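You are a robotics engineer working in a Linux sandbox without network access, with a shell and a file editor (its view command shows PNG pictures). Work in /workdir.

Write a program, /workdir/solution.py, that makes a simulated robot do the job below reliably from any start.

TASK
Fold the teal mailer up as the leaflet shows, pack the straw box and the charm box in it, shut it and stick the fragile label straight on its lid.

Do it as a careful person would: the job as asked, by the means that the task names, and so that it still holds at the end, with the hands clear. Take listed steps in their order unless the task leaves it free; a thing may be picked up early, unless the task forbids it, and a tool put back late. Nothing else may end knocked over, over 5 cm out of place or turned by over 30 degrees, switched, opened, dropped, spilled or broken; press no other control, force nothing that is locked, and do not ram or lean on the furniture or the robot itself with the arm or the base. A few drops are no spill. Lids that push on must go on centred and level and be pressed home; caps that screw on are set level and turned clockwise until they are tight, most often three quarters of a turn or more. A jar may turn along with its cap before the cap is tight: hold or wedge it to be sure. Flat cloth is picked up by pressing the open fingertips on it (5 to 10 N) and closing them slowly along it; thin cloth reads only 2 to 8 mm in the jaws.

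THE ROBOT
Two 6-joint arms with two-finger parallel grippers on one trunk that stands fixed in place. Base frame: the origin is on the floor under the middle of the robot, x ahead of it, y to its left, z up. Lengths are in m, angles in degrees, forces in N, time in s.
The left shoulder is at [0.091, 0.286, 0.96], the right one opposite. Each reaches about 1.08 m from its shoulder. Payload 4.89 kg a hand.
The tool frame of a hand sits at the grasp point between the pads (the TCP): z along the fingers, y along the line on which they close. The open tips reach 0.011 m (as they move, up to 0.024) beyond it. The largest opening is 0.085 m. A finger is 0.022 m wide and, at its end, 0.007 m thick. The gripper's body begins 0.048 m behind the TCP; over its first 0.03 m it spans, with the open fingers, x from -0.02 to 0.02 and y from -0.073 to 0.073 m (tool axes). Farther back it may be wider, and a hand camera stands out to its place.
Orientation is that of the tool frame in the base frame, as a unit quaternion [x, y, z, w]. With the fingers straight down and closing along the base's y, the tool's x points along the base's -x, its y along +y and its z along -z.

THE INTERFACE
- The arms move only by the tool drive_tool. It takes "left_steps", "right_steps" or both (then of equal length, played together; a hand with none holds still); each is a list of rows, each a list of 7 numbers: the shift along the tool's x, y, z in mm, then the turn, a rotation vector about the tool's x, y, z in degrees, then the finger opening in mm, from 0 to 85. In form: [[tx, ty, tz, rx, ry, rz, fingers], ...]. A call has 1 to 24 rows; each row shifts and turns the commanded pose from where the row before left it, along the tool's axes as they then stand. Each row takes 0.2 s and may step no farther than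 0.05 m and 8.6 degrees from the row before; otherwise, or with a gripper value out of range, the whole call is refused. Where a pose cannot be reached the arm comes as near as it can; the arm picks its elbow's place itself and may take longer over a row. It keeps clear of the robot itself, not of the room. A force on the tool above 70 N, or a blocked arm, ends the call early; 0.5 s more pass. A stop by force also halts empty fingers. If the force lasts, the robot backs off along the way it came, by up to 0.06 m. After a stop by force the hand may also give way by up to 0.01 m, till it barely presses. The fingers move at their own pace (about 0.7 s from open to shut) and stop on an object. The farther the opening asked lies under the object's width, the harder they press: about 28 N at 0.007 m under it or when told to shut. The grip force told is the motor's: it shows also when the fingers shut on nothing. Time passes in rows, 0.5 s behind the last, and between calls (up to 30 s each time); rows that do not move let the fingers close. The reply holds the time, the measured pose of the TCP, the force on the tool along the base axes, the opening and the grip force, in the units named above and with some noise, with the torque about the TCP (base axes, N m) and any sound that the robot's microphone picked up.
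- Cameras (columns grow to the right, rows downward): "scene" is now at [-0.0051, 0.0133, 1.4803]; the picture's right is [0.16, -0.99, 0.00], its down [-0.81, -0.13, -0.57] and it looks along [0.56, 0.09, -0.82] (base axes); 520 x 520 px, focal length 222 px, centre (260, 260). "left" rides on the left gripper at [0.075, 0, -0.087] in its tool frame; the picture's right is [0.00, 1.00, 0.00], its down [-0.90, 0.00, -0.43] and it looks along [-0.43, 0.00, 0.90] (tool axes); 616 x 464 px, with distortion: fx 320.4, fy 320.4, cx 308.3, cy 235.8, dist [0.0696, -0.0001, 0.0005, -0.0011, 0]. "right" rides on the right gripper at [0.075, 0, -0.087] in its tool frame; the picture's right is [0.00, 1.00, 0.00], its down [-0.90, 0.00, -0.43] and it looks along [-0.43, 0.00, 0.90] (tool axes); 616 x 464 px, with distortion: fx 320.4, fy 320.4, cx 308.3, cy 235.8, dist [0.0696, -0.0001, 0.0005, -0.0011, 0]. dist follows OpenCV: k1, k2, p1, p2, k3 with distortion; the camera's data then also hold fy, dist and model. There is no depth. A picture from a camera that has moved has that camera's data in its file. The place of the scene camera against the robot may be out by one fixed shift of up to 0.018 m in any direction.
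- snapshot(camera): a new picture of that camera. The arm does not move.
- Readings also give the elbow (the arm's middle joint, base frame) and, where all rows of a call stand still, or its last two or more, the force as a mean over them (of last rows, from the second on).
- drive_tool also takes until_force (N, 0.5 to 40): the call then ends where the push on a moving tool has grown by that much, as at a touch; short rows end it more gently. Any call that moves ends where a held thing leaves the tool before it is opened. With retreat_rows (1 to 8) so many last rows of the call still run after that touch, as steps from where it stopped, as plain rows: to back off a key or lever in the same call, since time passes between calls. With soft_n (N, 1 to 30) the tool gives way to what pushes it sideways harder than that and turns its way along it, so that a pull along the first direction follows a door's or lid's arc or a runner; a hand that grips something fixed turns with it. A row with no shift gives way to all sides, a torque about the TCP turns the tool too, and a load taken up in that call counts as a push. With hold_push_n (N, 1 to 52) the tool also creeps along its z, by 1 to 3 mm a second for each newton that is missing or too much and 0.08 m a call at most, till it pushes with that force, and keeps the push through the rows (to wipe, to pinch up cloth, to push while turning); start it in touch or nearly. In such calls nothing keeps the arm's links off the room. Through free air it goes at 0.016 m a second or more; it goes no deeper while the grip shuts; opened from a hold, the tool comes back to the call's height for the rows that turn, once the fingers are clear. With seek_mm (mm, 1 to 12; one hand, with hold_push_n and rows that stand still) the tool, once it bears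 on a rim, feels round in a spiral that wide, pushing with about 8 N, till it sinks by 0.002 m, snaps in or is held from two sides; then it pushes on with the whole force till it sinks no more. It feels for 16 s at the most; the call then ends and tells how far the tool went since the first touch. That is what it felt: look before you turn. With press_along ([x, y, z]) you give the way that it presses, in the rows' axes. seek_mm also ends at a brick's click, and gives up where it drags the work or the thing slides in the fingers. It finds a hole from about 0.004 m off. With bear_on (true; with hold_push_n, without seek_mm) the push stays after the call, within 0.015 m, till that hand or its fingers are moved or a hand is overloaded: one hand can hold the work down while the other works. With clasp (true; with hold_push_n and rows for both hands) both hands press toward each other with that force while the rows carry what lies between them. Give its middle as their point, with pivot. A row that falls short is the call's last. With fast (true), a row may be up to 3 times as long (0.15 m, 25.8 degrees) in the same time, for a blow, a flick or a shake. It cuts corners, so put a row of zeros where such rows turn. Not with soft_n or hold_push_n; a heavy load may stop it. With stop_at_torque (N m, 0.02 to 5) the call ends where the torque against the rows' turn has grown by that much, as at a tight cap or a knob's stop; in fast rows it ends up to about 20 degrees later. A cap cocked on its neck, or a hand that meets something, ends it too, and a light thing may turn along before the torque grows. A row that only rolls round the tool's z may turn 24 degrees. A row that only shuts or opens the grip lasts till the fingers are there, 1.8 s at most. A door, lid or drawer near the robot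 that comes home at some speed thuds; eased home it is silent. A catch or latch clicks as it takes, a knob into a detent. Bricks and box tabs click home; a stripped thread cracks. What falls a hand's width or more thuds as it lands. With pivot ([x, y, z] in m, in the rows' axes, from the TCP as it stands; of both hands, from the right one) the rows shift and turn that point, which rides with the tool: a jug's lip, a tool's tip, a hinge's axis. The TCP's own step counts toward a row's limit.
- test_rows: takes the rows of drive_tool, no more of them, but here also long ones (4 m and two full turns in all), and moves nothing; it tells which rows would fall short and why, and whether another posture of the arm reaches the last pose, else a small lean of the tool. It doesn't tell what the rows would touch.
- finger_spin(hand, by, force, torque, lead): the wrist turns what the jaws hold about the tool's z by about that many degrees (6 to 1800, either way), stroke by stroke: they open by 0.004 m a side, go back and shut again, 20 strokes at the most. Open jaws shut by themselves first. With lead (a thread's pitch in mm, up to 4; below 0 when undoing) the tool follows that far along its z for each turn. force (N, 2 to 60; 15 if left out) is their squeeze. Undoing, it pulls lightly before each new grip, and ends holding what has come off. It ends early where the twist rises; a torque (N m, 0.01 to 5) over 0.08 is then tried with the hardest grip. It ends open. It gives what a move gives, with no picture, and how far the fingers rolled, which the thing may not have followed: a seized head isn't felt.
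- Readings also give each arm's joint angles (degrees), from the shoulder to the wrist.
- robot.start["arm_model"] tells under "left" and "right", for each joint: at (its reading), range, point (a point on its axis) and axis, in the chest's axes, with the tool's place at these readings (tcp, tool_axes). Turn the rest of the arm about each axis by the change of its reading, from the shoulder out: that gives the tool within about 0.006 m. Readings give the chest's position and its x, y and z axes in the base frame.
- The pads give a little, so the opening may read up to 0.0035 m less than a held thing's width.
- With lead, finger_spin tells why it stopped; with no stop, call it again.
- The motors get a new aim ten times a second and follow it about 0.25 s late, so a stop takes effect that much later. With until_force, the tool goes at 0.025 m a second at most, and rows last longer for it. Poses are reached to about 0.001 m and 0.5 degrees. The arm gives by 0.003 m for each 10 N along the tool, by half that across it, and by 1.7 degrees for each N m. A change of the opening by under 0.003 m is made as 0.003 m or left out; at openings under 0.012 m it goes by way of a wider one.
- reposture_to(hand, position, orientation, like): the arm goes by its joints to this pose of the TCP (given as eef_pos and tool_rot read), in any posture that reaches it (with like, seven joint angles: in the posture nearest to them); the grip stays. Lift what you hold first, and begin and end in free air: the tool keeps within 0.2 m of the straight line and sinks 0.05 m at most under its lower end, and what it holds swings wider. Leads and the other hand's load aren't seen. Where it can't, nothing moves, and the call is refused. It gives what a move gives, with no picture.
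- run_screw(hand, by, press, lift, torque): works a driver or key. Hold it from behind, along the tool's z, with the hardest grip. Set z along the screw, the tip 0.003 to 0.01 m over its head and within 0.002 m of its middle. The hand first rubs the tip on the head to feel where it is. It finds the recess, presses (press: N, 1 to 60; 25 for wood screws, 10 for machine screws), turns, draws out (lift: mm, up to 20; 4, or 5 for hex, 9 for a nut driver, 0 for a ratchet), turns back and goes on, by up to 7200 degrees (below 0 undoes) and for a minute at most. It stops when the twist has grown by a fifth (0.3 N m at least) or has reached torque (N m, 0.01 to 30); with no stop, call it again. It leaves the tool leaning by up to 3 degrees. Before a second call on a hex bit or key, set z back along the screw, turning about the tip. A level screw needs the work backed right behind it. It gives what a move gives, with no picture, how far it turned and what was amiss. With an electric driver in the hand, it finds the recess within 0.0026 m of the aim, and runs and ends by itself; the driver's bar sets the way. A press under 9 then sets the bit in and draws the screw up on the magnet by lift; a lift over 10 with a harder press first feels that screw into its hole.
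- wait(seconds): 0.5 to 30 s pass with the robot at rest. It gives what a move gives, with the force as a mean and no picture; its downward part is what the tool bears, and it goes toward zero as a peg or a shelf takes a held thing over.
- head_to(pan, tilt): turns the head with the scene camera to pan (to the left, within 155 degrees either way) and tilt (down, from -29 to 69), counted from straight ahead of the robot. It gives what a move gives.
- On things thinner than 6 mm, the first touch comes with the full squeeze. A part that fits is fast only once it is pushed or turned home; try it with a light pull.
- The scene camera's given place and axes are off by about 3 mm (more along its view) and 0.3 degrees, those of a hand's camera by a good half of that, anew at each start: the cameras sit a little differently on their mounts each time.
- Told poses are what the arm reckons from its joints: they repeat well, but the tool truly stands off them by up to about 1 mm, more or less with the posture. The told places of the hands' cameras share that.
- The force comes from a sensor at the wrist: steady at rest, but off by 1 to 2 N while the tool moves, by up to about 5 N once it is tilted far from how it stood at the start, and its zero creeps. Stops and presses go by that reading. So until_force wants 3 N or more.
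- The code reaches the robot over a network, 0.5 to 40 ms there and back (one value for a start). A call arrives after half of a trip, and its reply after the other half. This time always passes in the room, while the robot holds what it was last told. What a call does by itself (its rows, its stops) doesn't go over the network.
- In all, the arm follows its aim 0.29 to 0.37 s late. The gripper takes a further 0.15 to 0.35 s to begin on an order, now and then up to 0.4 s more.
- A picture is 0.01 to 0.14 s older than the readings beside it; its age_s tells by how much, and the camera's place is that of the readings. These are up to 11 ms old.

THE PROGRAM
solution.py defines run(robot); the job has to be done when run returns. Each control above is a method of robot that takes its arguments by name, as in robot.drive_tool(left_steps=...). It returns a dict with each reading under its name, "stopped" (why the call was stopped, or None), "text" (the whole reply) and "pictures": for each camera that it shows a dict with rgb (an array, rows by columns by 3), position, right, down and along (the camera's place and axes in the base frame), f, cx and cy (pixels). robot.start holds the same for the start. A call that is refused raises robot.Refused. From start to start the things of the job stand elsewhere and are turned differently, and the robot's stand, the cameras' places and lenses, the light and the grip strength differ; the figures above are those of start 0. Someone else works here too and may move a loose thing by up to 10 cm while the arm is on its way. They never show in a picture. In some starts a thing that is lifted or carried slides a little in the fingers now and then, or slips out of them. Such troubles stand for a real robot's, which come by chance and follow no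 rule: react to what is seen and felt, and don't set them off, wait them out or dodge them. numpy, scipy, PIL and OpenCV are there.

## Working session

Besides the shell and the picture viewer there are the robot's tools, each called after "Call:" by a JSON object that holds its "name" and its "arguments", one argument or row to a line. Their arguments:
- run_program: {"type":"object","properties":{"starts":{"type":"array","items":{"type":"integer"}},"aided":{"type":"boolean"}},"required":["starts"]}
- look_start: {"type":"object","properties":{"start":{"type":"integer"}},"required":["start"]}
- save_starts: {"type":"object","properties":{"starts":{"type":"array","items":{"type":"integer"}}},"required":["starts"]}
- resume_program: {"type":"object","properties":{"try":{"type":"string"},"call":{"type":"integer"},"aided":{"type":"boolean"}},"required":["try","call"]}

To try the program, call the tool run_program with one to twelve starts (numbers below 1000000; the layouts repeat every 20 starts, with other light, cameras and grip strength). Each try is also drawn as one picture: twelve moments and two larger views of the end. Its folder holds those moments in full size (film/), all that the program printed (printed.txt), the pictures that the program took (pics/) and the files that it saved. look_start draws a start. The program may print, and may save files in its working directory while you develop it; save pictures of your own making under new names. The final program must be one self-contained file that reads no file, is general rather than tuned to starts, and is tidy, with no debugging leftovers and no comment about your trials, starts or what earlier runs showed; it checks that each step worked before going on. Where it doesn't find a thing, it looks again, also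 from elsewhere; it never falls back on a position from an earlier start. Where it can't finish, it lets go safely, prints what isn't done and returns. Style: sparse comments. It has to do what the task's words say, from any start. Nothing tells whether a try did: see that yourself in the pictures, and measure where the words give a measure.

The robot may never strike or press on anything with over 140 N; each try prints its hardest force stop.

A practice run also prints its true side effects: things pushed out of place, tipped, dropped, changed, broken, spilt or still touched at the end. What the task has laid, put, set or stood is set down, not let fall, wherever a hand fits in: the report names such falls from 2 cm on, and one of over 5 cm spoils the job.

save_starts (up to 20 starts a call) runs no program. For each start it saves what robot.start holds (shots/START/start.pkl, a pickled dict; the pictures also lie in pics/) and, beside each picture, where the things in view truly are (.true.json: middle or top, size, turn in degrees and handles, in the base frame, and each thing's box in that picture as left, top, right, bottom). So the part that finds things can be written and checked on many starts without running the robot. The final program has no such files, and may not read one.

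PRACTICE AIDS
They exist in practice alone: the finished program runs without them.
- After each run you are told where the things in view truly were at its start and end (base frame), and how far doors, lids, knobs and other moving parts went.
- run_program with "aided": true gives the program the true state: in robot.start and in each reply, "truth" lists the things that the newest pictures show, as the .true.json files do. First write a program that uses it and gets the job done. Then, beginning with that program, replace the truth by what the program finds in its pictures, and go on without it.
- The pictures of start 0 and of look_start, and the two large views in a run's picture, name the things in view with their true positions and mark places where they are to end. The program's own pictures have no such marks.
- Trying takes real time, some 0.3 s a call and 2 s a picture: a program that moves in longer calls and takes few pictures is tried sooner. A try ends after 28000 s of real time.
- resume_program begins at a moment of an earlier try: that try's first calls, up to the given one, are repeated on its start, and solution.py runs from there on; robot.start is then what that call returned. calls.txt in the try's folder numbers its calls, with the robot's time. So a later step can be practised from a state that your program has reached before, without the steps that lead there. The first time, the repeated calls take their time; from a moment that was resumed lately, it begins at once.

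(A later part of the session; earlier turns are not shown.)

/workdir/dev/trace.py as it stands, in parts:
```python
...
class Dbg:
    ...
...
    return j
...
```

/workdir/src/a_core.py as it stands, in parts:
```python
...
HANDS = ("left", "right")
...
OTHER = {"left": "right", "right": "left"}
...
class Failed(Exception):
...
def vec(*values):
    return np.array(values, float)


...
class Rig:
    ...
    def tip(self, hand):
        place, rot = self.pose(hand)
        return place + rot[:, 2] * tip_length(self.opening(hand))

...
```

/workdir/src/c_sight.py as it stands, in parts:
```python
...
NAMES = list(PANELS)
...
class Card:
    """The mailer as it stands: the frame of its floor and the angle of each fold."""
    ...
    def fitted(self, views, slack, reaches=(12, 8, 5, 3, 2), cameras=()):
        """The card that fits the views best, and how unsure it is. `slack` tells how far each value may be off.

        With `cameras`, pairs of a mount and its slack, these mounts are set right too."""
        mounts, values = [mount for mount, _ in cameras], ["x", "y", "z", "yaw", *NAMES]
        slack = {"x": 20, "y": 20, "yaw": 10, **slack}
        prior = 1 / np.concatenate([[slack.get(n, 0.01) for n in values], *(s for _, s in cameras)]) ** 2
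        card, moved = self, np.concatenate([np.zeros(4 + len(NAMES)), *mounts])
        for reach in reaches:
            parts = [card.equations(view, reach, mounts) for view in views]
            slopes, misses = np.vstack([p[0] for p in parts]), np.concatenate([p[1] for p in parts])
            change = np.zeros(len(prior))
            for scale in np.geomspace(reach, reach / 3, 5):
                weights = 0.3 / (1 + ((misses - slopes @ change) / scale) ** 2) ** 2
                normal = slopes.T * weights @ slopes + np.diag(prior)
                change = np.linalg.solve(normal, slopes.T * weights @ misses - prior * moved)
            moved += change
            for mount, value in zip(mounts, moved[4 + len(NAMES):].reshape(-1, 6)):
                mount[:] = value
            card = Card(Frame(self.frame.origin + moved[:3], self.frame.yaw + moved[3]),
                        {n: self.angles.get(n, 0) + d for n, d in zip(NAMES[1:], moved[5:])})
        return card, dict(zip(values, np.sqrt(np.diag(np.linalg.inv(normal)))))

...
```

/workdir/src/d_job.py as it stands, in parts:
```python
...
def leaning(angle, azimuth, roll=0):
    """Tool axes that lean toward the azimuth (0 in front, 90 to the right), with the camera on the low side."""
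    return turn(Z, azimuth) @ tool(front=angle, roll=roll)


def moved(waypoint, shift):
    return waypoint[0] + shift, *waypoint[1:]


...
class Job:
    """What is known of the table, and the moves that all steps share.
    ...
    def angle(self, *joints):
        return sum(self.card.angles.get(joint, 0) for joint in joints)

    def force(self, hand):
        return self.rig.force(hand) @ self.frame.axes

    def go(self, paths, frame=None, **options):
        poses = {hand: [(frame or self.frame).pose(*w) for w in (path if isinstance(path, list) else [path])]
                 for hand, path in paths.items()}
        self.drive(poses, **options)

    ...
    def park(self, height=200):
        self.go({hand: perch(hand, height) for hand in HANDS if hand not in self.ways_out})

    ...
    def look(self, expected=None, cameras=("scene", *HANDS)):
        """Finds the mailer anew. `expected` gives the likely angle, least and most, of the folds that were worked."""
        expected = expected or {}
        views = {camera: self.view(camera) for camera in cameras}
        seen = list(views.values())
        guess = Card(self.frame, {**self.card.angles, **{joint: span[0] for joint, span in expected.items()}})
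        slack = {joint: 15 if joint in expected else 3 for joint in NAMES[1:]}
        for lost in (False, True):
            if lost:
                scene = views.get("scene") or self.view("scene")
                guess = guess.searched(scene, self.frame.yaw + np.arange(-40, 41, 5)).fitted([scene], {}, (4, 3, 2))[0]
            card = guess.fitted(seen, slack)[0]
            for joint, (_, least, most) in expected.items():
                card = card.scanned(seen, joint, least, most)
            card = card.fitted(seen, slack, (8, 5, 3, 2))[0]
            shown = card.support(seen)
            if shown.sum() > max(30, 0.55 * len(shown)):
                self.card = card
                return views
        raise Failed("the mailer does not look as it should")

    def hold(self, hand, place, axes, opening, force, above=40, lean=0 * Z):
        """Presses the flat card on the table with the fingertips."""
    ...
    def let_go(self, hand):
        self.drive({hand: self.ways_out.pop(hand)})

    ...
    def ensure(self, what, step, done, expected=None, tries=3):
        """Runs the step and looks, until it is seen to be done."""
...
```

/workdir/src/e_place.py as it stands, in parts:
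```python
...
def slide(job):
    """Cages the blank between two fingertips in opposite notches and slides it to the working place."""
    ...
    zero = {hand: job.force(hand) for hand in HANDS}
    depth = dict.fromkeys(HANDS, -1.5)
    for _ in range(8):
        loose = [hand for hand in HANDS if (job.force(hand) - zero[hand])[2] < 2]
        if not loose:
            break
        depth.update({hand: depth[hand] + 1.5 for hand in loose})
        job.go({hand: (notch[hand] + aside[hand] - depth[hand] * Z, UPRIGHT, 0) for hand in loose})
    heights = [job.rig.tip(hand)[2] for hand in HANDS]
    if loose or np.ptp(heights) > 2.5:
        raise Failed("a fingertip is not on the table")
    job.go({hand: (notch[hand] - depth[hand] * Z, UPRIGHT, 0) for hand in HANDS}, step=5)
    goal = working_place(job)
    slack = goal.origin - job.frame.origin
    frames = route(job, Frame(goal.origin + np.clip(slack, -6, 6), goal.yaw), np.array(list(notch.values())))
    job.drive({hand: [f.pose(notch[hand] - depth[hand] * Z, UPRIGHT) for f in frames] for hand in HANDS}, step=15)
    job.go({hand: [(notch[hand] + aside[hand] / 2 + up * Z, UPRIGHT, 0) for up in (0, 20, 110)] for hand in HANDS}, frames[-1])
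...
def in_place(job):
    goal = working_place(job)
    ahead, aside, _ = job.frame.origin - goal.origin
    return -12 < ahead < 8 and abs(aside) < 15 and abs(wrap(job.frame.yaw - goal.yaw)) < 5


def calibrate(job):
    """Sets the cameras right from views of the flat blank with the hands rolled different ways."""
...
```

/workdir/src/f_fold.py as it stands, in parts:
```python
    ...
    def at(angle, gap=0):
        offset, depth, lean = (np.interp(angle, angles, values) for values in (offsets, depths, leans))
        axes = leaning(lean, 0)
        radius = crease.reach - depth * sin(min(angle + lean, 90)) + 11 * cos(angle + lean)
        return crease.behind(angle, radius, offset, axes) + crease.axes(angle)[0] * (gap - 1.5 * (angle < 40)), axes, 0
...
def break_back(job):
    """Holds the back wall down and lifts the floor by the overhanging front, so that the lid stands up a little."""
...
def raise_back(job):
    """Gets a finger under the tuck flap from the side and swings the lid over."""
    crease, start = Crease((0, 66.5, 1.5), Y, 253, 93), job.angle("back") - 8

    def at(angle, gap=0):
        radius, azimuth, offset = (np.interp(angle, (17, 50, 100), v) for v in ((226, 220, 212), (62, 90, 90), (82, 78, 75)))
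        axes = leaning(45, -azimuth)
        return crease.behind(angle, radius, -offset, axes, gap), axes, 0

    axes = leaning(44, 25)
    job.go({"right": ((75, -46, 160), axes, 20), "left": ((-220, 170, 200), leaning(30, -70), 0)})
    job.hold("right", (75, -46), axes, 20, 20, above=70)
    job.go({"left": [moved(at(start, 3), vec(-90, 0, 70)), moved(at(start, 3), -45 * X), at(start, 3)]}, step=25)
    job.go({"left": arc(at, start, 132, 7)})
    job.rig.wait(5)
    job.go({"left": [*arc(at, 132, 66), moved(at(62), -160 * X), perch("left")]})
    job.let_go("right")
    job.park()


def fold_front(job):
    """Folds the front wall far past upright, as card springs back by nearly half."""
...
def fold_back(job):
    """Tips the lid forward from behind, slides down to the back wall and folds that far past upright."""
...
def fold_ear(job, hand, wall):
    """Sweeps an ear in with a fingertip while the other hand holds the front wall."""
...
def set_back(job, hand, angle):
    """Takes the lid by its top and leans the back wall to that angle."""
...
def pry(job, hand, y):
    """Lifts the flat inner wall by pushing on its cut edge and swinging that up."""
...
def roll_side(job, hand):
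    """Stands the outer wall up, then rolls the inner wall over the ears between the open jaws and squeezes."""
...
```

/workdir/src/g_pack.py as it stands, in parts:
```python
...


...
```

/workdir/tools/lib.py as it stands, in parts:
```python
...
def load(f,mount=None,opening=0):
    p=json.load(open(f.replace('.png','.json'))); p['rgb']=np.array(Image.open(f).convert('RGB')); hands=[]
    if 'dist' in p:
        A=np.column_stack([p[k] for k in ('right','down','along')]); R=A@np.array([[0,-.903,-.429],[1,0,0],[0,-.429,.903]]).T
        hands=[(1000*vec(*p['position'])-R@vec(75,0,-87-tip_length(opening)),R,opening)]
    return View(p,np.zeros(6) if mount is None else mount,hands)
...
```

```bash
    start = min(24, job.angle(*(f"{hand} {part}" for part in ("outer", "top", "inner"))) + 1)
    first = under(0, start, 52, 2)
    job.go({hand: [moved(first, vec(g * 45, 0, 80)), moved(first, vec(g * 35, 0, 5)), first]})
    job.go({hand: [under(*key) for key in ramp([(0, start, 52), (8, 36, 48), (45, 42, 42), (90, 43, 30)], (6, 6, 9))]})
    job.go({hand: [astride(8, 35, *key) for key in ramp([(30, 0), (14, 31)], (4, 8))[1:]]})
    keys = [(8, 35, 14), (50, 40, 14), (90, 40, 14), (72, 48, 30), (72, 50, 46), (72, 86, 46)]
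    for leg in zip(keys, keys[1:]):
        job.go({hand: [astride(*key) for key in ramp(leg, (6, 6, 4))[1:]]})
    job.go({hand: [jaws(27, 24, 3), jaws(28.5, 24, -4, 112.4)]})
    job.go({hand: [jaws(opening, 26.8 - opening / 10, -4, 112.4) for opening in (25, 22, 19, 16, 13)]})
    job.go({hand: [(*jaws(9.7, 25)[:2], 0)] * 2})
    job.rig.grip(hand, 13)


def seat_side(job, hand):
    """Presses the wall's top down with the palm and squeezes, until both tabs click into the floor."""
    axes, x = tool(front=33), SIGN[hand] * 105.3
    clicks = job.rig.clicks
    job.go({hand: ((x, 30, 24), axes, 13)})
    for depth in (0, -4, -7):
        job.go({hand: [((x, 30, z), axes, 13) for z in np.linspace(18, depth, 5)]})
        job.rig.grip(hand, 0)
        job.rig.grip(hand, 10.2)
        if job.rig.clicks >= clicks + 2:
            break
    job.go({hand: [((x, 30, 20), axes, 16), ((x, 30, 22), axes, 26), ((x, 0, 75), axes, 26), ((x, -30, 130), axes, 26), perch(hand)]})


def fold_wing(job, hand):
    """Sweeps a lid wing in with a fingertip while the other hand holds the lid's top."""
    g = SIGN[hand]
    hold_tuck(job, OTHER[hand])
    crease = Crease((g * 97.3, job.frame.local(job.card.outlines()[NAMES.index("lid")].mean(0))[1], 140), g * X, 56.7, 50, -Y)

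    def at(angle, radius, front, gap=0):
        axes = tool(g * 35, front)
        return crease.behind(angle, radius, 0, axes, gap), axes, 0

    path = [at(*key) for key in ramp([(-10, 44, 0), (90, 44, 0), (130, 46, 5), (168, 48, 10)], (10, 9, 7))]
    first = at(-10, 44, 0, 6)
    job.go({hand: [((g * 250, 30, 190), first[1], 0), moved(first, vec(g * 80, 0, 40)), moved(first, vec(g * 30, 0, 10)), first]})
    job.go({hand: path})
    job.rig.wait(6)
    job.go({hand: [*path[-2:-10:-2], moved(path[-10], vec(g * 30, 0, 10)), perch(hand, 260)]})
    job.let_go(OTHER[hand])
    job.park(260)


def fold_tuck(job):
    """Presses on the tuck flap's top edge with a flat fingertip until it buckles forward, and folds it down."""
    hinge, start = tuck_point(job, 0, 58.8)[0], job.angle("back", "lid", "tuck") - 90

    def at(angle, gap=0, lid=0):
        if angle < 90:
            reach = vec(0, -58.8 * sin(angle), 58.8 * cos(angle) + 1.5 * sin(angle))
        else:
            reach = vec(0, -11 - 47 * sin(angle), 47 * cos(angle) + 1.5)
        return hinge + reach + vec(0, -129.7 * sin(lid), 129.7 * (cos(lid) - 1) + gap), UPRIGHT, 0

    job.go({"right": [((150, 10, 290), UPRIGHT, 0), at(start, 25), at(start, 3)]})
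    opening = [(0, 0, 0), (0, -3, 0), (3, -3, 2), (6, -3, 4), (10, -3, 5), (16, -2, 4), (21, -2, 3), (26, -2, 2), (31, -2, 1)]
    job.go({"right": [at(max(angle, start), gap, lid) for angle, gap, lid in opening]})
    job.go({"right": arc(at, max(start, 30), 118, 7.5)})
    job.rig.wait(5)
    job.go({"right": [*arc(at, 118, 60, 20), at(60, 30), perch("right", 260)]})


def shut(job):
    """Steers the tuck flap inside the front wall in the V of the open jaws, with a fingertip behind the box as a stop."""
    axes, stop = tool(-45), vec(-88, 80, 22)
    way_in = [(vec(-250, 60, 150), axes, 0), (stop + (-50, 12, 30), axes, 0), (stop + 12 * Y, axes, 0), (stop, axes, 0)]
    job.go({"left": way_in})
    job.ways_out["left"] = [job.frame.pose(*w) for w in way_in[::-1]]
    hinge, opening = vec(-70, 66.5, 66.5), 50

    def die(lid, tuck, lean):
        along, across = vec(0, sin(lean), -cos(lean)), vec(0, cos(lean), sin(lean))
        knee = hinge + 129.7 * vec(0, -sin(lid), cos(lid)) + 1.5 / cos(tuck / 2) * vec(0, cos(lid + tuck / 2), sin(lid + tuck / 2))
        rear, front = np.tan(np.radians([lid - lean, 180 - lid - tuck + lean]))
        depth = opening / (rear + front)
        return knee + depth * along + (depth * rear - opening / 2) * across, turn(X, lean) @ leaning(0, 90), opening

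    def press(lid, lean=0):
        touch = hinge + 84.7 * vec(0, -sin(lid), cos(lid)) + 1.5 * vec(0, cos(lid), sin(lid))
        return touch - opening / 2 * vec(0, cos(lean), sin(lean)), turn(X, lean) @ leaning(0, 90), opening

    first = die(0, 91, 0)
    job.go({"right": [((100, 20, 280), first[1], opening), *(moved(first, vec(0, 2, up)) for up in (65, 35))]})
    job.go({"right": [moved(first, vec(0, 2, 15)), moved(first, 2 * Y), moved(die(0, 102, 0), Y)]})
    keys = [(0, 102, 0), (30, 100, 0), (55, 112, 20), (62, 115, 25), (69, 114, 25)]
    for leg in zip(keys, keys[1:]):
        job.go({"right": [die(*key) for key in ramp(leg, 4)[1:]]})
    job.go({"right": [press(*key) for key in ((69, 20), (70, 12), (72, 5), (76, 0))]})
    job.go({"right": [press(lid) for lid in (80, 84, 88, 90, 92, 94)]})
    job.rig.wait(8)
    job.go({"right": [press(lid) for lid in (90, 85, 80, 70, 55)]})
    job.let_go("left")
    job.park()
E
cat > src/g_pack.py <<'E'


def hover(job, hand, name, waypoints):
    """Goes to where the thing lies and looks at it from there, till it is found where it was thought to be."""
    for _ in range(4):
        before = job.things[name]
        job.go({hand: waypoints}, before)
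        frame = spot(job, name, [job.view(hand)]) or search(job, hand, name)
        if np.linalg.norm(frame.origin - before.origin) < 15 and abs(wrap(frame.yaw - before.yaw, 180)) < 12:
            return frame
        job.drive({hand: job.rig.shifted(hand, 40 * Z)})
    raise Failed(f"the {name} does not lie still")


def search(job, hand, name):
    g, last = SIGN[hand], Frame((*job.things[name].origin[:2], job.frame.origin[2]), -90)
    for x, y in ((0, 40), (0, -60), (g * 100, 120), (-g * 130, 0)):
        job.go({hand: ((x, y, 280), UPRIGHT, 0)}, last)
        frame = spot(job, name, [job.view(hand)]) or spot(job, name, [job.view("scene")])
        if frame:
            job.things[name] = frame
            return Frame(frame.origin + 1000 * Z, frame.yaw) if frame.origin is None else frame
    raise Failed(f"the {name} was not found")


def pack(job, name, azimuth, width, place):
    """Takes a box by the sides that are `width` apart and sets it down on the mailer's floor."""
    hand, rig = "left", job.rig
    axes, wide = leaning(0, azimuth), min(85, width + 28)
    frame = hover(job, hand, name, [((0, 0, 150), axes, wide), ((0, 0, 70), axes, wide)])
    job.go({hand: [((0, 0, 50), axes, wide), ((0, 0, 28), axes, wide)]}, frame)
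    job.go({hand: ((0, 0, 7), axes, wide)}, frame, until_force=8)

    def held(where, *point):
        return *where.pose(point, axes, width)[:2], width - 8

    job.drive({hand: [held(frame, 0, 0, 7)] * 2})
    if abs(rig.opening(hand) - width) > 4:
        raise Failed(f"the {name} is not in the jaws")
    x, y = place
    job.drive({hand: [held(frame, 0, 0, 30), held(frame, 0, 0, 95), held(job.frame, -150, y - 40, 95),
                      held(job.frame, x, y - 20, 95), held(job.frame, x, y - 3, 80)]}, carrying=True)
    job.drive({hand: [held(job.frame, x, y - 3, 35), held(job.frame, x, y, 18), held(job.frame, x, y, 10)]}, step=20, carrying=True)
    rig.grip(hand, width + 7)
    job.go({hand: [((x, y - 2, 35), axes, width + 7), ((x, y - 4, 90), axes, width + 7), ((x - 10, y - 30, 120), axes, width + 7)]})


def nudge(job):
    """Pushes the straw box toward the back wall to make room in front of it."""
    job.go({"left": [((-8, -45, 120), UPRIGHT, 45), ((-8, -45, 80), UPRIGHT, 45)]})
    job.go({"left": [((-8, -45, 30), UPRIGHT, 45), ((-8, -45, 8), UPRIGHT, 45)]})
    job.go({"left": ((-8, -3, 8), UPRIGHT, 45)}, step=8)
    job.go({"left": [((-8, -12, 8), UPRIGHT, 45), ((-8, -20, 110), UPRIGHT, 45)]})


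def stick_label(job):
    rig, hand = job.rig, "right"
    axes = leaning(60, 90, -90)
    frame = hover(job, hand, "label", [((0, 20, 130), UPRIGHT, 0)])

    def at(opening=0, out=0, shift=(0, 0, 0)):
        return vec(15, -36, 0.5) + shift - (14 + out) * axes[:, 2], axes, opening

    job.go({hand: [((80, -60, 125), leaning(20, 90, -90), 42), at(46, 70, (0, -15, 10)), at(46, 35)]}, frame)
    job.go({hand: at(46)}, frame, step=10)
    job.go({hand: [at(opening) for opening in (25, 12, 0, 0)]}, frame)
    job.go({hand: [at(0, -0.5), at(shift=3 * Z), at(shift=25 * Z)]}, frame, step=4, carrying=True)
    job.go({hand: [at(shift=70 * Z), at(shift=(0, -10, 80))]}, frame, step=10, carrying=True)
    top, presser = 67, leaning(25, -90)

    def over(angle, opening=0, out=0, up=0):
        return vec(-25 + 60 * cos(angle), -36, top + 60 * sin(angle) + up) - (14 + out) * axes[:, 2], axes, opening

    job.go({hand: over(40, up=30), "left": ((-70, 0, 190), presser, 0)}, carrying=True)
    job.go({hand: [over(40, up=10), *arc(over, 40, 0, 5)]}, step=6, carrying=True)
    job.go({"left": [((8, 0, top + up), presser, 0) for up in (40, 10, 4, 0)]})
    job.go({hand: [over(0, 9, up=3)] * 2 + [over(0, 9, out, 3) for out in (10, 25, 50)] + [perch(hand)]})
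    job.go({"left": [((8, 0, top + 30), presser, 0), ((-70, 0, 190), presser, 0)]})
E
cat > src/h_main.py <<'E'


def fold(job):
    def ensure(what, step, joint, likely, least, most=120, scan=(-5, 120)):
        job.ensure(what, step, lambda: least <= job.angle(joint) <= most, {joint: (likely, *scan)})

    job.ensure("sliding the mailer to the table's edge", lambda: slide(job), lambda: in_place(job), tries=4)
    calibrate(job)
    ensure("breaking the back crease", lambda: break_back(job), "back", 25, 15, scan=(0, 40))
    ensure("raising the lid", lambda: raise_back(job), "back", 67, 55, scan=(0, 80))
    job.ensure("folding the front wall", lambda: fold_front(job), lambda: job.angle("front") > 84,
               {"front": (91, 0, 105), "left front ear": (-30, -50, 10), "right front ear": (-30, -50, 10)})
    job.ensure("folding the back wall", lambda: fold_back(job), lambda: job.angle("back") > 80,
               {"back": (91, 55, 105), "left back ear": (-26, -50, 10), "right back ear": (-26, -50, 10)})
    for hand in ("right", "left"):
        for wall in ("front", "back"):
            ensure(f"folding the {hand} {wall} ear", lambda: fold_ear(job, hand, wall), f"{hand} {wall} ear", 94, 84, scan=(-45, 120))
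    for _ in range(3):
        if not 83.5 < job.angle("back") < 88.5:
            set_back(job, "left", 86)
            job.look({"back": (86, 75, 98)})
    for hand in HANDS:
        def lift():
            (hold_front if hand == "left" else hold_side)(job, OTHER[hand])
            pry(job, hand, -53 if hand == "left" else 0)

        def roll():
            roll_side(job, hand)
            seat_side(job, hand)

        ensure(f"lifting the {hand} side", lift, f"{hand} inner", 22, 13, scan=(0, 50))
        clicks = job.rig.clicks
        job.ensure(f"folding the {hand} side", roll, lambda: job.rig.clicks >= clicks + 2,
                   {f"{hand} outer": (90, 0, 95), f"{hand} top": (85, 0, 100), f"{hand} inner": (94, 0, 110)}, tries=1)
    job.let_go("left")
    job.park()
    job.look()


def run(robot):
    job = Job(robot)
    survey(job)
    fold(job)
    pack(job, "straw box", -90, 45, (-8, -6))
    nudge(job)
    pack(job, "charm box", 0, 70, (0, -22))
    job.park(260)
    job.look()
    for hand in ("right", "left"):
        job.ensure(f"folding the {hand} wing", lambda: fold_wing(job, hand), lambda: job.angle(f"{hand} wing") > 88,
                   {f"{hand} wing": (98, 0, 120)})
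    job.ensure("folding the tuck flap", lambda: fold_tuck(job), lambda: job.angle("tuck") > 55, {"tuck": (67, 0, 90)})
    job.ensure("shutting the lid", lambda: shut(job), lambda: job.angle("lid") > 86, {"lid": (91, 0, 95), "tuck": (88, 50, 110)}, tries=1)
    stick_label(job)
    job.park()
    job.look()
E
cat > dev/trace.py <<'E'


# ---- development tracing ----
import json, pickle, sys, time, traceback
np.set_printoptions(suppress=True, linewidth=220, precision=1)
_TN = {'front wall': 'front', 'back wall': 'back', 'lid': 'lid', 'tuck flap': 'tuck'}
for _s in HANDS:
    _TN.update({_s + ' outer wall': _s + ' outer', _s + ' wall top': _s + ' top', _s + ' inner wall': _s + ' inner', _s + ' lid wing': _s + ' wing', _s + ' front ear': _s + ' front ear', _s + ' back ear': _s + ' back ear'})
_log = open('log.txt', 'w')
def _say(*a): print(*a, file=_log, flush=True)
def _short(n): return ''.join(w[0] for w in n.split()) if ' ' in n else n[0].upper()
class Dbg:
    def __init__(s, robot):
        s.r = robot; s.start = robot.start; s.truth = {}; s.seen = []; s.n = 0; s.Refused = robot.Refused; s.clock = 0; s.fresh = {}; s.note(robot.start)
    def note(s, rep):
        tr = rep.get('truth'); s.clock = rep.get('clock', s.clock)
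        if tr:
            s.seen = tr
            for t in tr: s.truth[t['name']] = t; s.fresh[t['name']] = s.n
        for l in rep.get('text', '').split('\n'):
            if l and not l.startswith(('taken', 'clock', 'left_', 'right_', 'chest', 'head', 'left joints', 'right joints', 'stops so far', 'hardest press')) and 'changed by as much' not in l: _say('   >>', s.n, l[:160])
        return rep
    def __getattr__(s, k):
        f = getattr(s.r, k)
        def g(**kw):
            s.n += 1; rep = f(**kw)
            return s.note(rep) if k != 'test_rows' else rep
        return g
    def angles(s, age=0): return {v: s.truth['teal mailer ' + k]['now'] for k, v in _TN.items() if s.fresh.get('teal mailer ' + k, -99) >= s.n - age}
    def pose(s, f, age=0):
        if s.fresh.get('teal mailer', -99) < s.n - age: return ''
        m = s.truth['teal mailer']; return '%s %.0f t%g' % (np.round(f.local(1000 * vec(*m['centre']))).astype(int), wrap(m['yaw'] - f.yaw), m['tilt'])
_J = []
def _where():
    fs = [f for f in traceback.extract_stack()[:-2] if f.name not in ('go', 'drive', 'move', 'grip', 'ensure', 'step', '<lambda>', '_move', '_look')]
    return '%s:%d' % (fs[-1].name, fs[-1].lineno)
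def _state(tag):
    j = _J[0]; r = j.rig.robot
    _say('#%d %s |' % (r.n, tag), ' '.join('%s%s%s w%.0f' % (h[0], np.round(j.frame.local(j.rig.tip(h))).astype(int), np.round(j.force(h)).astype(int), j.rig.opening(h)) for h in HANDS), '|', r.pose(j.frame), ' '.join('%s=%.0f' % (_short(k), v) for k, v in sorted(r.angles().items()) if abs(v) > 1.5))
_m0, _w0, _l0, _i0, _v0 = Rig.move, Rig.wait, Job.look, Job.__init__, Job.view
def _move(s, *a, **k):
    ok = _m0(s, *a, **k); _state(_where() + ('' if ok else ' STOPPED')); return ok
def _wait(s, *a, **k): _w0(s, *a, **k); _state('wait')
def _init(s, robot): _i0(s, robot); _J[:] = [s]; s.shots = []
def _view(s, camera, picture=None):
    picture = picture or s.rig.picture(camera)
    hands = [(s.rig.tip(h), s.rig.pose(h)[1], s.rig.opening(h)) for h in HANDS]
    s.shots.append(dict(n=s.rig.robot.n, camera=camera, picture={**picture, 'rgb': cv2.imencode('.png', picture['rgb'])[1]}, hands=hands, mount=s.mounts[camera].copy(), truth=dict(s.rig.robot.truth), frame=(s.frame.origin, s.frame.yaw), angles=dict(s.card.angles)))
    return _v0(s, camera, picture)
def _look(s, expected=None, *a, **k):
    r = s.rig.robot; n = len(s.shots); t = time.process_time(); before = s.frame
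    try: out = _l0(s, expected, *a, **k)
    finally:
        for x in s.shots[n:]: x['expected'] = expected; x['look'] = n
    T = r.angles(4); sup = [s.card.support([v]) for v in out.values()]
    _say('#%d LOOK %s moved %s %.1f err %s sup %s %.1fs |' % (r.n, _where(), before.local(s.frame.origin)[:2], s.frame.yaw - before.yaw, r.pose(s.frame, 4), ['%d/%d' % (x.sum(), len(x)) for x in sup], time.process_time() - t),
         ' '.join('%s=%.0f%s' % (_short(k), v, '(%.0f)' % T[k] if k in T and abs(T[k] - v) > 1.5 else '') for k, v in sorted(s.card.angles.items()) if abs(v) > 1.5 or abs(T.get(k, 0)) > 1.5))
    s.saves[r.n] = dict(frame=(list(s.frame.origin), s.frame.yaw), angles={k: float(v) for k, v in s.card.angles.items()}, edge=s.edge and float(s.edge), mounts={k: list(v) for k, v in s.mounts.items()}, things={k: (list(v.origin), v.yaw) for k, v in s.things.items()}, aim={h: [np.asarray(x).tolist() for x in a] for h, a in s.rig.aim.items()}, ways={h: [[np.asarray(x).tolist() for x in p] for p in w] for h, w in s.ways_out.items()})
    return out
Rig.move, Rig.wait, Job.look, Job.__init__, Job.view, Job.saves = _move, _wait, _look, _init, _view, {}
def restore(robot, d):
    j = Job(robot); j.card = Card(Frame(*d['frame']), d['angles']); j.edge = d['edge']
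    for k, v in d['mounts'].items(): j.mounts[k][:] = v
    j.things = {k: Frame(*v) for k, v in d['things'].items()}
    j.ways_out = {h: [(np.array(p[0]), np.array(p[1]), p[2]) for p in w] for h, w in d['ways'].items()}
    j.rig.aim = {h: (np.array(p[0]), np.array(p[1]), p[2]) for h, p in d['aim'].items()}
    return j
_run0 = run
def run(robot):
    robot = Dbg(robot)
    try: (globals().get('resumed') or _run0)(robot)
    except Failed as e: print('FAILED', e, 'at call', robot.n); _say(traceback.format_exc())
    finally:
        if _J:
            j = _J[0]; pickle.dump(j.shots, open('shots.pkl', 'wb')); json.dump(j.saves, open('saves.json', 'w')); _say('mounts', j.mounts)
E
cat > b.sh <<'E'
#!/bin/bash
cd /workdir; ./build.sh src/[a-h]_*.py dev/trace.py "$@"
E
cat > lg.sh <<'E'
#!/bin/bash
# lg.sh [run-prefix] : log of a run
cd /workdir; d=$(ls -d runs/${1}* | sort -V | tail -1); sed 's/\[ */[/g; s/  */ /g' $d/log.txt
E
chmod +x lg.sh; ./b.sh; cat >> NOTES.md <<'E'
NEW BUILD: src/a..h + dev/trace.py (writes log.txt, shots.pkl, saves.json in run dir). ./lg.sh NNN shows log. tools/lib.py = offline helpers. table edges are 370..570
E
```

```text
l/s -8 -7 4 l/r 1 1 -1 |	l/s -2 -4 -3 l/r -0 -0 -1 |	l/s -7 -6 -10 |	3 416 [490, 419] s/s -2 -0 -2 s/l -1 0 -0 | c/s -3 1 -6 c/l -1 0 0 | |
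4 467 [611, 472] s/s -1 -3 -0 s/l 1 -2 0 | c/s -1 -3 0 c/l 1 -1 -1 | |	5 518 [521, 523] s/s -3 -1 -2 s/l 0 1 -0 | c/s -3 -2 -6 c/l 1 1 -1 | |	l/s -3 -4 -3 |	l/s -1 -5 -5 l/r 2 1 -0 |
8 518 [552, 520] s/s -3 0 -4 s/l 0 3 -0 | c/s -5 -1 -13 c/l 1 2 0 | |	l/s -1 -5 -5 l/r 0 -0 -1 |	l/s -1 -4 0 l/r 0 -0 -1 |	l/s -9 -2 -3 l/r -1 -1 -0 |
l/r 1 -2 -0 |	l/s -4 -5 -9 |	l/s -7 -4 -5 l/r -1 -1 -0 |	l/s -4 -5 -3 l/r -0 -0 -0 |
l/s -2 -4 -5 |	l/s -5 -6 -8 |	l/s 2 -3 3 l/r 2 1 -0 |	l/s -0 0 -1 |
```

Call:
{"name": "run_program", "arguments": {
  "starts": [10],
  "aided": true
}}

```text
start 10: the program ran to its end; ended at 119 s after 70 calls; force stops 0; side effects: none; picture: runs/056_start10/film.png
truly, at the start (base frame, m): teal mailer middle [0.615, 0.034, 0.741], turned -86.0 degrees; straw box middle [0.575, 0.396, 0.749], turned -69.0 degrees; teal mailer inside top [0.619, 0.034, 0.743], turned -86.0 degrees; charm box middle [0.681, 0.387, 0.75], turned -96.0 degrees; fragile label middle [0.612, -0.296, 0.815], turned -103.0 degrees; teal mailer right front ear middle [0.528, -0.108, 0.741], turned to -0.0 degrees (shut 90.0, open 0.0); teal mailer right wall top middle [0.629, -0.142, 0.741], turned to 0.0 degrees (shut 90.0, open 0.0); teal mailer right outer wall middle [0.626, -0.107, 0.741], turned to 0.0 degrees (shut 90.0, open 0.0); teal mailer right inner wall middle [0.631, -0.178, 0.741], turned to 0.0 degrees (shut 90.0, open 0.0); label feeder middle [0.649, -0.305, 0.777], turned -103.0 degrees; teal mailer front wall middle [0.517, 0.026, 0.741], turned to 0.0 degrees (shut 90.0, open 0.0); teal mailer right back ear middle [0.723, -0.093, 0.741], turned to 0.0 degrees (shut 90.0, open 0.0); teal mailer left front ear middle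 [0.507, 0.161, 0.741], turned to -0.0 degrees (shut 90.0, open 0.0); teal mailer left inner wall middle [0.599, 0.246, 0.741], turned to 0.0 degrees (shut 90.0, open 0.0); teal mailer left wall top middle [0.602, 0.21, 0.741], turned to 0.0 degrees (shut 90.0, open 0.0); teal mailer left outer wall middle [0.604, 0.175, 0.741], turned to 0.0 degrees (shut 90.0, open 0.0)
truly, at the end (base frame, m): teal mailer middle [0.536, 0.064, 0.773], turned -88.0 degrees; straw box middle [0.575, 0.396, 0.749], turned -69.0 degrees; teal mailer inside top [0.54, 0.064, 0.772], turned -88.0 degrees; charm box middle [0.681, 0.387, 0.75], turned -96.0 degrees; fragile label middle [0.612, -0.296, 0.815], turned -103.0 degrees; teal mailer right front ear middle [0.455, -0.074, 0.819], turned to 0.0 degrees (shut 90.0, open 0.0); teal mailer left front ear middle [0.444, 0.195, 0.819], turned to 0.0 degrees (shut 90.0, open 0.0); teal mailer right inner wall middle [0.545, -0.148, 0.774], turned to -0.0 degrees (shut 90.0, open 0.0); teal mailer left inner wall middle [0.528, 0.276, 0.774], turned to -0.0 degrees (shut 90.0, open 0.0); teal mailer right wall top middle [0.543, -0.113, 0.774], turned to 0.0 degrees (shut 90.0, open 0.0); teal mailer left wall top middle [0.529, 0.24, 0.774], turned to 0.0 degrees (shut 90.0, open 0.0); teal mailer right outer wall middle [0.541, -0.077, 0.773], turned to 1.0 degrees (shut 90.0, open 0.0); teal mailer left outer wall middle [0.53, 0.205, 0.773], turned to 1.0 degrees (shut 90.0, open 0.0); teal mailer front wall middle [0.449, 0.06, 0.819], turned to 1.3 degrees (shut 90.0, open 0.0); teal mailer right back ear middle [0.631, -0.068, 0.742], turned to 0.2 degrees (shut 90.0, open 0.0); teal mailer left back ear middle [0.62, 0.202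, 0.742], turned to 0.0 degrees (shut 90.0, open 0.0)
truly, parts that move: teal mailer right front ear turns from 90 (shut) to 0 (open) degrees: -0 at the start, -0 to -0 on the way, 0 at the end; teal mailer right wall top turns from 90 (shut) to 0 (open) degrees: 0 at the start, 0 to 0 on the way, 0 at the end; teal mailer right outer wall turns from 90 (shut) to 0 (open) degrees: 0 at the start, 0 to 2.6 on the way, 1 at the end; teal mailer right inner wall turns from 90 (shut) to 0 (open) degrees: 0 at the start, 0 to 0 on the way, -0 at the end; teal mailer front wall turns from 90 (shut) to 0 (open) degrees: 0 at the start, 0 to 5.8 on the way, 1.3 at the end; teal mailer right back ear turns from 90 (shut) to 0 (open) degrees: 0 at the start, 0 to 0.2 on the way, 0.2 at the end; teal mailer left front ear turns from 90 (shut) to 0 (open) degrees: -0 at the start, -0 to -0 on the way, 0 at the end; teal mailer left inner wall turns from 90 (shut) to 0 (open) degrees: 0 at the start, 0 to 0 on the way, -0 at the end
FAILED breaking the back crease (it did not stay) at call 70
```

```bash
cd /workdir; ls runs/056*; ./lg.sh 056 | cut -c1-200 | head -48
```

```text
calls.txt
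film
film.png
log.txt
pics
printed.txt
saves.json
shots.pkl
solution.py
#1 survey:681 | l[-280 5 240][0 0 0] w0 r[200 5 240][0 -1 0] w0 | [-34 -35 1] 4 t0 
#5 slide:751 | l[-186 89 110][0 0 0] w0 r[186 -89 109][0 0 0] w0 | [1 -1 4] -0 t0 
#6 slide:751 | l[-186 90 61][0 0 1] w0 r[186 -90 60][0 0 1] w0 | [1 -1 4] -0 t0 
#9 LOOK slide:753 moved [-0.8 0.4] -0.0 err [2 -1 4] -0 t0 sup ['199/199', '56/57', '49/49'] 1.1s | 
#10 slide:756 | l[-186 90 6][0 0 1] w0 r[186 -89 6][0 0 1] w0 | [2 -1 4] -0 t0 
#11 slide:764 | l[-186 90 2][0 -1 4] w0 r[186 -89 3][0 -1 7] w0 | [2 -1 4] -0 t0 
#12 slide:768 | l[-177 80 2][-1 1 3] w0 r[178 -81 3][4 -4 10] w0 | [2 -1 4] -0 t0 
#13 slide:772 | l[-206 -1 2][2 3 6] w0 r[136 -187 3][4 4 8] w0 | [-34 -86 5] -2 t0 
#14 slide:773 | l[-210 4 111][1 1 0] w0 r[139 -194 110][0 0 -1] w0 | [-34 -86 5] -2 t0 
#15 park:589 | l[-204 -55 200][0 1 0] w0 r[205 -55 200][0 1 1] w0 | [-5 3 3] 2 t0 
#18 LOOK fold:1199 moved [-6. 3.8] 2.4 err [1 -1 3] -0 t0 sup ['249/251', '183/189', '176/182'] 1.5s | F=-6(-0) lfe=2(0) rw=2
#22 calibrate:788 | l[-150 40 171][-1 0 0] w0 r[150 40 170][1 -1 0] w0 | [1 -1 3] -0 t0 
#25 calibrate:788 | l[-150 20 171][1 0 1] w0 r[150 20 170][0 0 0] w0 | [1 -1 3] -0 t0 
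#28 calibrate:788 | l[-191 -39 170][0 0 1] w0 r[190 -40 170][0 0 0] w0 | [1 -1 3] -0 t0 
#31 park:589 | l[-205 -55 200][0 0 0] w0 r[205 -54 200][0 1 1] w0 | [1 -1 3] -0 t0 
#32 break_back:817 | l[-25 97 120][-1 1 0] w35 r[31 -148 102][-1 0 4] w0 | [1 0 3] -0 t0 
#33 hold:619 | l[25 98 14][0 1 0] w35 r[31 -148 102][-1 0 4] w0 | [1 0 3] -0 t0 
#34 hold:624 | l[25 98 8][-5 -2 18] w36 r[31 -148 102][-1 0 3] w0 | [1 0 3] -0 t0 
#35 hold:626 | l[25 98 7][-2 1 24] w36 r[31 -148 102][0 0 4] w0 | [1 0 3] -0 t0 
#36 break_back:819 | l[25 98 8][-2 1 25] w36 r[31 -149 -18][-1 0 3] w0 | [1 0 3] -0 t0 
#37 break_back:820 | l[25 98 8][-1 2 24] w36 r[31 -35 158][-1 -2 2] w0 | [1 33 60] -0 t59 B=59 F=6 lo=2 ro=2
#38 wait | l[25 98 8][-2 2 24] w36 r[31 -35 158][0 -1 1] w0 | [1 33 60] -0 t60 B=59 F=6 lo=2 ro=2
#39 break_back:822 | l[25 98 8][-2 1 24] w36 r[205 -55 200][-1 1 1] w0 | [2 6 31] -0 t25 B=25 lo=2 ro=3
#40 let_go:639 | l[25 98 149][-1 1 0] w40 r[205 -54 200][-1 1 2] w0 | [2 6 32] -0 t26 B=25
#41 park:589 | l[-205 -56 201][-1 1 0] w0 r[205 -54 200][-1 1 1] w0 | [2 6 32] -0 t26 
#44 LOOK fold:1201 moved [0.5 2.8] 0.2 err [1 3 32] -1 t26 sup ['156/251', '126/194', '124/188'] 1.4s | B=-4(25) F=-15(1) lfe=2(0) li=2(0) lt=2(0) lw=2 L=4(0) rw=2(0) T=2
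#45 break_back:817 | l[-25 98 120][-1 0 1] w35 r[31 -148 101][0 0 3] w0 | [1 3 32] -1 t26 B=25
#46 hold:619 | l[25 97 13][-1 0 1] w35 r[31 -148 102][-1 0 3] w0 | [1 3 32] -1 t26 B=25
#47 hold:624 | l[25 97 8][-7 -4 20] w36 r[31 -148 102][-1 0 3] w0 | [1 3 31] -1 t25 B=25
#48 hold:626 | l[25 97 8][-2 -1 26] w36 r[31 -148 102][-1 0 4] w0 | [1 3 31] -1 t25 B=25
#49 break_back:819 | l[25 97 8][-2 -2 26] w36 r[31 -148 -19][-1 1 4] w0 | [1 3 31] -1 t25 B=25 lo=2 ro=2
#50 break_back:820 | l[25 97 8][-2 -1 26] w36 r[31 -35 158][0 -1 0] w0 | [1 32 61] -1 t61 B=61 F=4 lo=2 ro=2
#51 wait | l[25 97 8][-1 -1 26] w36 r[31 -35 158][0 -1 0] w0 | [1 32 61] -1 t61 B=61 F=4 lo=2 ro=2
#52 break_back:822 | l[25 97 8][-2 -1 25] w36 r[205 -55 200][-1 1 1] w0 | [0 5 33] -1 t27 B=27 lo=2 ro=2
#53 let_go:639 | l[25 97 148][-1 1 -1] w40 r[205 -54 200][-1 1 1] w0 | [0 5 34] -1 t28 B=27
#54 park:589 | l[-205 -55 200][0 1 0] w0 r[205 -54 200][-1 1 1] w0 | [0 5 34] -1 t28 
#57 LOOK fold:1201 moved [0. -0.6] -0.1 err [0 6 34] -0 t28 sup ['152/251', '123/195', '128/189'] 1.3s | B=-4(27) F=-20(1) lfe=2(0) li=2(0) lt=2(0) lw=3 L=3(0) ri=2(-0) rw=2(0)
#58 break_back:817 | l[-25 97 119][-1 1 0] w35 r[31 -148 101][-1 0 3] w0 | [0 6 34] -0 t28 B=27
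#59 hold:619 | l[25 97 13][0 0 1] w35 r[31 -148 101][-1 1 3] w0 | [0 6 34] -0 t28 B=27
#60 hold:624 | l[25 97 8][-6 -1 20] w36 r[31 -147 101][-1 0 3] w0 | [1 6 33] -0 t28 B=27
#61 hold:626 | l[25 97 8][-1 0 25] w36 r[31 -148 102][-1 1 3] w0 | [1 6 33] -0 t27 B=27
#62 break_back:819 | l[25 97 8][-1 -1 25] w36 r[31 -148 -19][-1 0 4] w0 | [1 6 33] -0 t27 B=27 lo=2 ro=2
#63 break_back:820 | l[25 98 8][-1 0 25] w36 r[31 -35 158][0 -1 1] w0 | [1 33 61] -0 t61 B=61 F=3 lo=2 ro=2
#64 wait | l[25 98 8][-1 0 25] w36 r[31 -35 158][0 -1 1] w0 | [1 33 61] -0 t61 B=61 F=3 lo=2 ro=2
#65 break_back:822 | l[25 98 8][-1 -1 25] w36 r[205 -54 200][0 1 2] w0 | [1 7 33] -0 t28 B=28 lo=2 ro=2
#66 let_go:639 | l[25 97 148][-1 0 1] w40 r[205 -54 199][-1 1 1] w0 | [0 6 34] -0 t28 B=27
#67 park:589 | l[-205 -55 200][-2 1 0] w0 r[205 -54 199][-1 2 2] w0 | [0 6 34] -0 t28 
#70 LOOK fold:1201 moved [-0.3 -0.9] -0.0 err [0 7 34] -0 t28 sup ['154/251', '123/199', '125/190'] 1.4s | B=-3(27) F=-22(1) lfe=3(0) li=2(-0) lt=3(0) lw=3 L=2(0) rw=3(0)
```

```bash
cd /workdir; python3 - <<'E'
import re
def sub(p,a,b):
    s=open(p).read(); assert a in s,(p,a); open(p,'w').write(s.replace(a,b))
sub('src/d_job.py','''slack = {joint: 15 if joint in expected else 3 for joint in NAMES[1:]}''','''slack = {joint: 15 if joint in expected else 3 if joint in guess.angles else 1 for joint in NAMES[1:]}''')
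sub('src/d_job.py','''                self.card = card
                return views''','''                self.card = Card(card.frame, {joint: card.angles[joint] for joint in slack if slack[joint] > 1})
                return views''')
sub('src/c_sight.py','''{n: self.angles.get(n, 0) + d for n, d in zip(NAMES[1:], moved[5:])})''','''{n: self.angles.get(n, 0) + d for n, d in zip(NAMES[1:], moved[5:]) if n in self.angles or n in slack})''')
sub('src/e_place.py','heights = [job.rig.tip(hand)[2] for hand in HANDS]','heights = [job.rig.tip(hand)[2] + (job.force(hand) - zero[hand])[2] / 8 for hand in HANDS]')
sub('src/f_fold.py','''    job.let_go("left")
    job.park()


def raise_back''','''    job.let_go("left")
    job.park()
    hold_floor(job)


def hold_floor(job):
    if "right" not in job.ways_out:
        axes = leaning(44, 25)
        job.go({"right": ((75, -46, 160), axes, 20)})
        job.hold("right", (75, -46), axes, 20, 20, above=70)


def raise_back''')
sub('src/f_fold.py','''    axes = leaning(44, 25)
    job.go({"right": ((75, -46, 160), axes, 20), "left": ((-220, 170, 200), leaning(30, -70), 0)})
    job.hold("right", (75, -46), axes, 20, 20, above=70)
    job.go({"left": [moved(at(start, 3), vec(-90, 0, 70)), moved(at(start, 3), -45 * X), at(start, 3)]}, step=25)
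''','''    hold_floor(job)
    job.go({"left": ((-220, 170, 200), leaning(30, -70), 0)})
    job.go({"left": [moved(at(start, 3), vec(-90, 0, 70)), moved(at(start, 3), -45 * X), at(start, 3)]}, step=25)
''')
E
cat > src/h_main.py <<'E'


def fold_to(job, joint, step, likely, least, scan, **others):
    job.ensure(f"the {joint} is not folded", step, lambda: job.angle(joint) >= least, {joint: (likely, *scan), **others})


def bring_to_edge(job):
    for _ in range(3):
        job.ensure("the mailer is not at the table's edge", lambda: slide(job), lambda: in_place(job), tries=4)
        if calibrate(job):
            return
    raise Failed("the cameras do not agree")


def stand_walls(job):
    def ears(wall):
        return {f"{hand} {wall} ear": (-28, -50, 10) for hand in HANDS}

    fold_to(job, "back", lambda: break_back(job), 25, 15, (0, 40))
    fold_to(job, "back", lambda: raise_back(job), 67, 55, (0, 80))
    fold_to(job, "front", lambda: fold_front(job), 91, 84, (0, 105), **ears("front"))
    fold_to(job, "back", lambda: fold_back(job), 91, 80, (55, 105), **ears("back"))


def fold_ears(job):
    for hand in ("right", "left"):
        for wall in ("front", "back"):
            fold_to(job, f"{hand} {wall} ear", lambda: fold_ear(job, hand, wall), 94, 84, (-45, 120))


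def fold_sides(job):
    for _ in range(3):
        if not 83.5 < job.angle("back") < 88.5:
            set_back(job, "left", 86)
            job.look({"back": (86, 75, 98)})
    for hand in HANDS:
        def lift():
            (hold_front if hand == "left" else hold_side)(job, OTHER[hand])
            pry(job, hand, -53 if hand == "left" else 0)

        def roll():
            roll_side(job, hand)
            seat_side(job, hand)

        fold_to(job, f"{hand} inner", lift, 22, 13, (0, 50))
        clicks = job.rig.clicks
        job.ensure(f"the {hand} side is not locked", roll, lambda: job.rig.clicks >= clicks + 2,
                   {f"{hand} outer": (90, 0, 95), f"{hand} top": (85, 0, 100), f"{hand} inner": (94, 0, 110)}, tries=1)
    job.let_go("left")
    job.park()
    job.look()


def pack_boxes(job):
    pack(job, "straw box", -90, 45, (-8, -6))
    nudge(job)
    pack(job, "charm box", 0, 70, (0, -22))
    job.park(260)
    job.look()


def fold_lid_flaps(job):
    for hand in ("right", "left"):
        fold_to(job, f"{hand} wing", lambda: fold_wing(job, hand), 98, 88, (0, 120))
    fold_to(job, "tuck", lambda: fold_tuck(job), 67, 55, (0, 90))


def shut_lid(job):
    job.ensure("the lid is not shut", lambda: shut(job), lambda: job.angle("lid") > 86, {"lid": (91, 0, 95), "tuck": (88, 50, 110)}, tries=1)


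def label_lid(job):
    stick_label(job)
    job.park()
    job.look()


STAGES = [("finding the things", survey), ("squaring the mailer up", bring_to_edge), ("front and back wall", stand_walls),
          ("ears", fold_ears), ("side walls", fold_sides), ("packing", pack_boxes), ("wings and tuck flap", fold_lid_flaps),
          ("shutting", shut_lid), ("label", label_lid)]


def run(robot):
    job = Job(robot)
    for _, stage in STAGES:
        stage(job)
E
cat > rs.sh <<'E'
#!/bin/bash
# rs.sh RUN CALL 'python body using job' : builds a resume program from the look that ended at that call (numbers as in log.txt)
cd /workdir; python3 - "$@" <<'P'
import sys,glob,json
d=sorted(glob.glob('runs/%s*'%sys.argv[1]))[-1]; S=json.load(open(d+'/saves.json'))[sys.argv[2]]
body='\n'.join('    '+l for l in sys.argv[3].split('\n'))
open('dev/resume.py','w').write('\n\ndef resumed(robot):\n    robot.n = %s\n    job = restore(robot, %r)\n%s\n'%(sys.argv[2],S,body))
print(d)
P
./b.sh dev/resume.py
E
chmod +x rs.sh; ./b.sh
```

```text
(no output)
```

Call:
{"name": "run_program", "arguments": {
  "starts": [10],
  "aided": true
}}

```text
start 10: the program ran to its end; ended at 227 s after 112 calls; force stops 0; side effects: order box front is still touched; picture: runs/057_start10/film.png
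truly, at the start (base frame, m): teal mailer middle [0.615, 0.034, 0.741], turned -86.0 degrees; straw box middle [0.575, 0.396, 0.749], turned -69.0 degrees; teal mailer inside top [0.619, 0.034, 0.743], turned -86.0 degrees; charm box middle [0.681, 0.387, 0.75], turned -96.0 degrees; fragile label middle [0.612, -0.296, 0.815], turned -103.0 degrees; teal mailer right front ear middle [0.528, -0.108, 0.741], turned to -0.0 degrees (shut 90.0, open 0.0); teal mailer right wall top middle [0.629, -0.142, 0.741], turned to 0.0 degrees (shut 90.0, open 0.0); teal mailer right outer wall middle [0.626, -0.107, 0.741], turned to 0.0 degrees (shut 90.0, open 0.0); teal mailer right inner wall middle [0.631, -0.178, 0.741], turned to 0.0 degrees (shut 90.0, open 0.0); label feeder middle [0.649, -0.305, 0.777], turned -103.0 degrees; teal mailer front wall middle [0.517, 0.026, 0.741], turned to 0.0 degrees (shut 90.0, open 0.0); teal mailer right back ear middle [0.723, -0.093, 0.741], turned to 0.0 degrees (shut 90.0, open 0.0); teal mailer left front ear middle [0.507, 0.161, 0.741], turned to -0.0 degrees (shut 90.0, open 0.0); teal mailer left inner wall middle [0.599, 0.246, 0.741], turned to 0.0 degrees (shut 90.0, open 0.0); teal mailer left wall top middle [0.602, 0.21, 0.741], turned to 0.0 degrees (shut 90.0, open 0.0); teal mailer left outer wall middle [0.604, 0.175, 0.741], turned to 0.0 degrees (shut 90.0, open 0.0)
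truly, at the end (base frame, m): teal mailer middle [0.527, 0.062, 0.742], turned -88.0 degrees; teal mailer inside top [0.531, 0.063, 0.743], turned -88.0 degrees; fragile label middle [0.612, -0.296, 0.815], turned -103.0 degrees; teal mailer front wall middle [0.461, 0.06, 0.774], turned to 90.1 degrees (shut 90.0, open 0.0); teal mailer left front ear middle [0.442, 0.191, 0.773], turned to -26.9 degrees (shut 90.0, open 0.0); teal mailer left outer wall middle [0.521, 0.203, 0.742], turned to 0.1 degrees (shut 90.0, open 0.0); teal mailer back wall middle [0.594, 0.065, 0.774], turned to 89.0 degrees (shut 90.0, open 0.0); teal mailer left wall top middle [0.52, 0.239, 0.742], turned to 0.0 degrees (shut 90.0, open 0.0); teal mailer right front ear middle [0.494, -0.04, 0.773], turned to 97.9 degrees (shut 90.0, open 0.0); teal mailer lid middle [0.594, 0.065, 0.872], turned to 1.2 degrees (shut 90.0, open 0.0); teal mailer left lid wing middle [0.59, 0.187, 0.873], turned to 0.0 degrees (shut 90.0, open 0.0); teal mailer right lid wing middle [0.599, -0.056, 0.873], turned to 0.1 degrees (shut 90.0, open 0.0); teal mailer left inner wall middle [0.519, 0.274, 0.742], turned to -0.0 degrees (shut 90.0, open 0.0); teal mailer right outer wall middle [0.533, -0.078, 0.742], turned to 0.0 degrees (shut 90.0, open 0.0); teal mailer tuck flap middle [0.594, 0.065, 0.965], turned to 1.0 degrees (shut 90.0, open 0.0); teal mailer right inner wall middle [0.536, -0.15, 0.742], turned to 0.3 degrees (shut 90.0, open 0.0)
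truly, parts that move: teal mailer right front ear turns from 90 (shut) to 0 (open) degrees: -0 at the start, -53 to 163.7 on the way, 97.9 at the end; teal mailer right wall top turns from 90 (shut) to 0 (open) degrees: 0 at the start, -0.3 to 0 on the way, -0.3 at the end; teal mailer right outer wall turns from 90 (shut) to 0 (open) degrees: 0 at the start, 0 to 2.6 on the way, 0 at the end; teal mailer right inner wall turns from 90 (shut) to 0 (open) degrees: 0 at the start, 0 to 0.3 on the way, 0.3 at the end; teal mailer front wall turns from 90 (shut) to 0 (open) degrees: 0 at the start, 0 to 153.4 on the way, 90.1 at the end; teal mailer right back ear turns from 90 (shut) to 0 (open) degrees: 0 at the start, -56 to 0.1 on the way, -26.3 at the end; teal mailer left front ear turns from 90 (shut) to 0 (open) degrees: -0 at the start, -53 to -0 on the way, -26.9 at the end; teal mailer left inner wall turns from 90 (shut) to 0 (open) degrees: 0 at the start, 0 to 0 on the way, -0 at the end
FAILED the right front ear is not folded (it did not stay) at call 112
```

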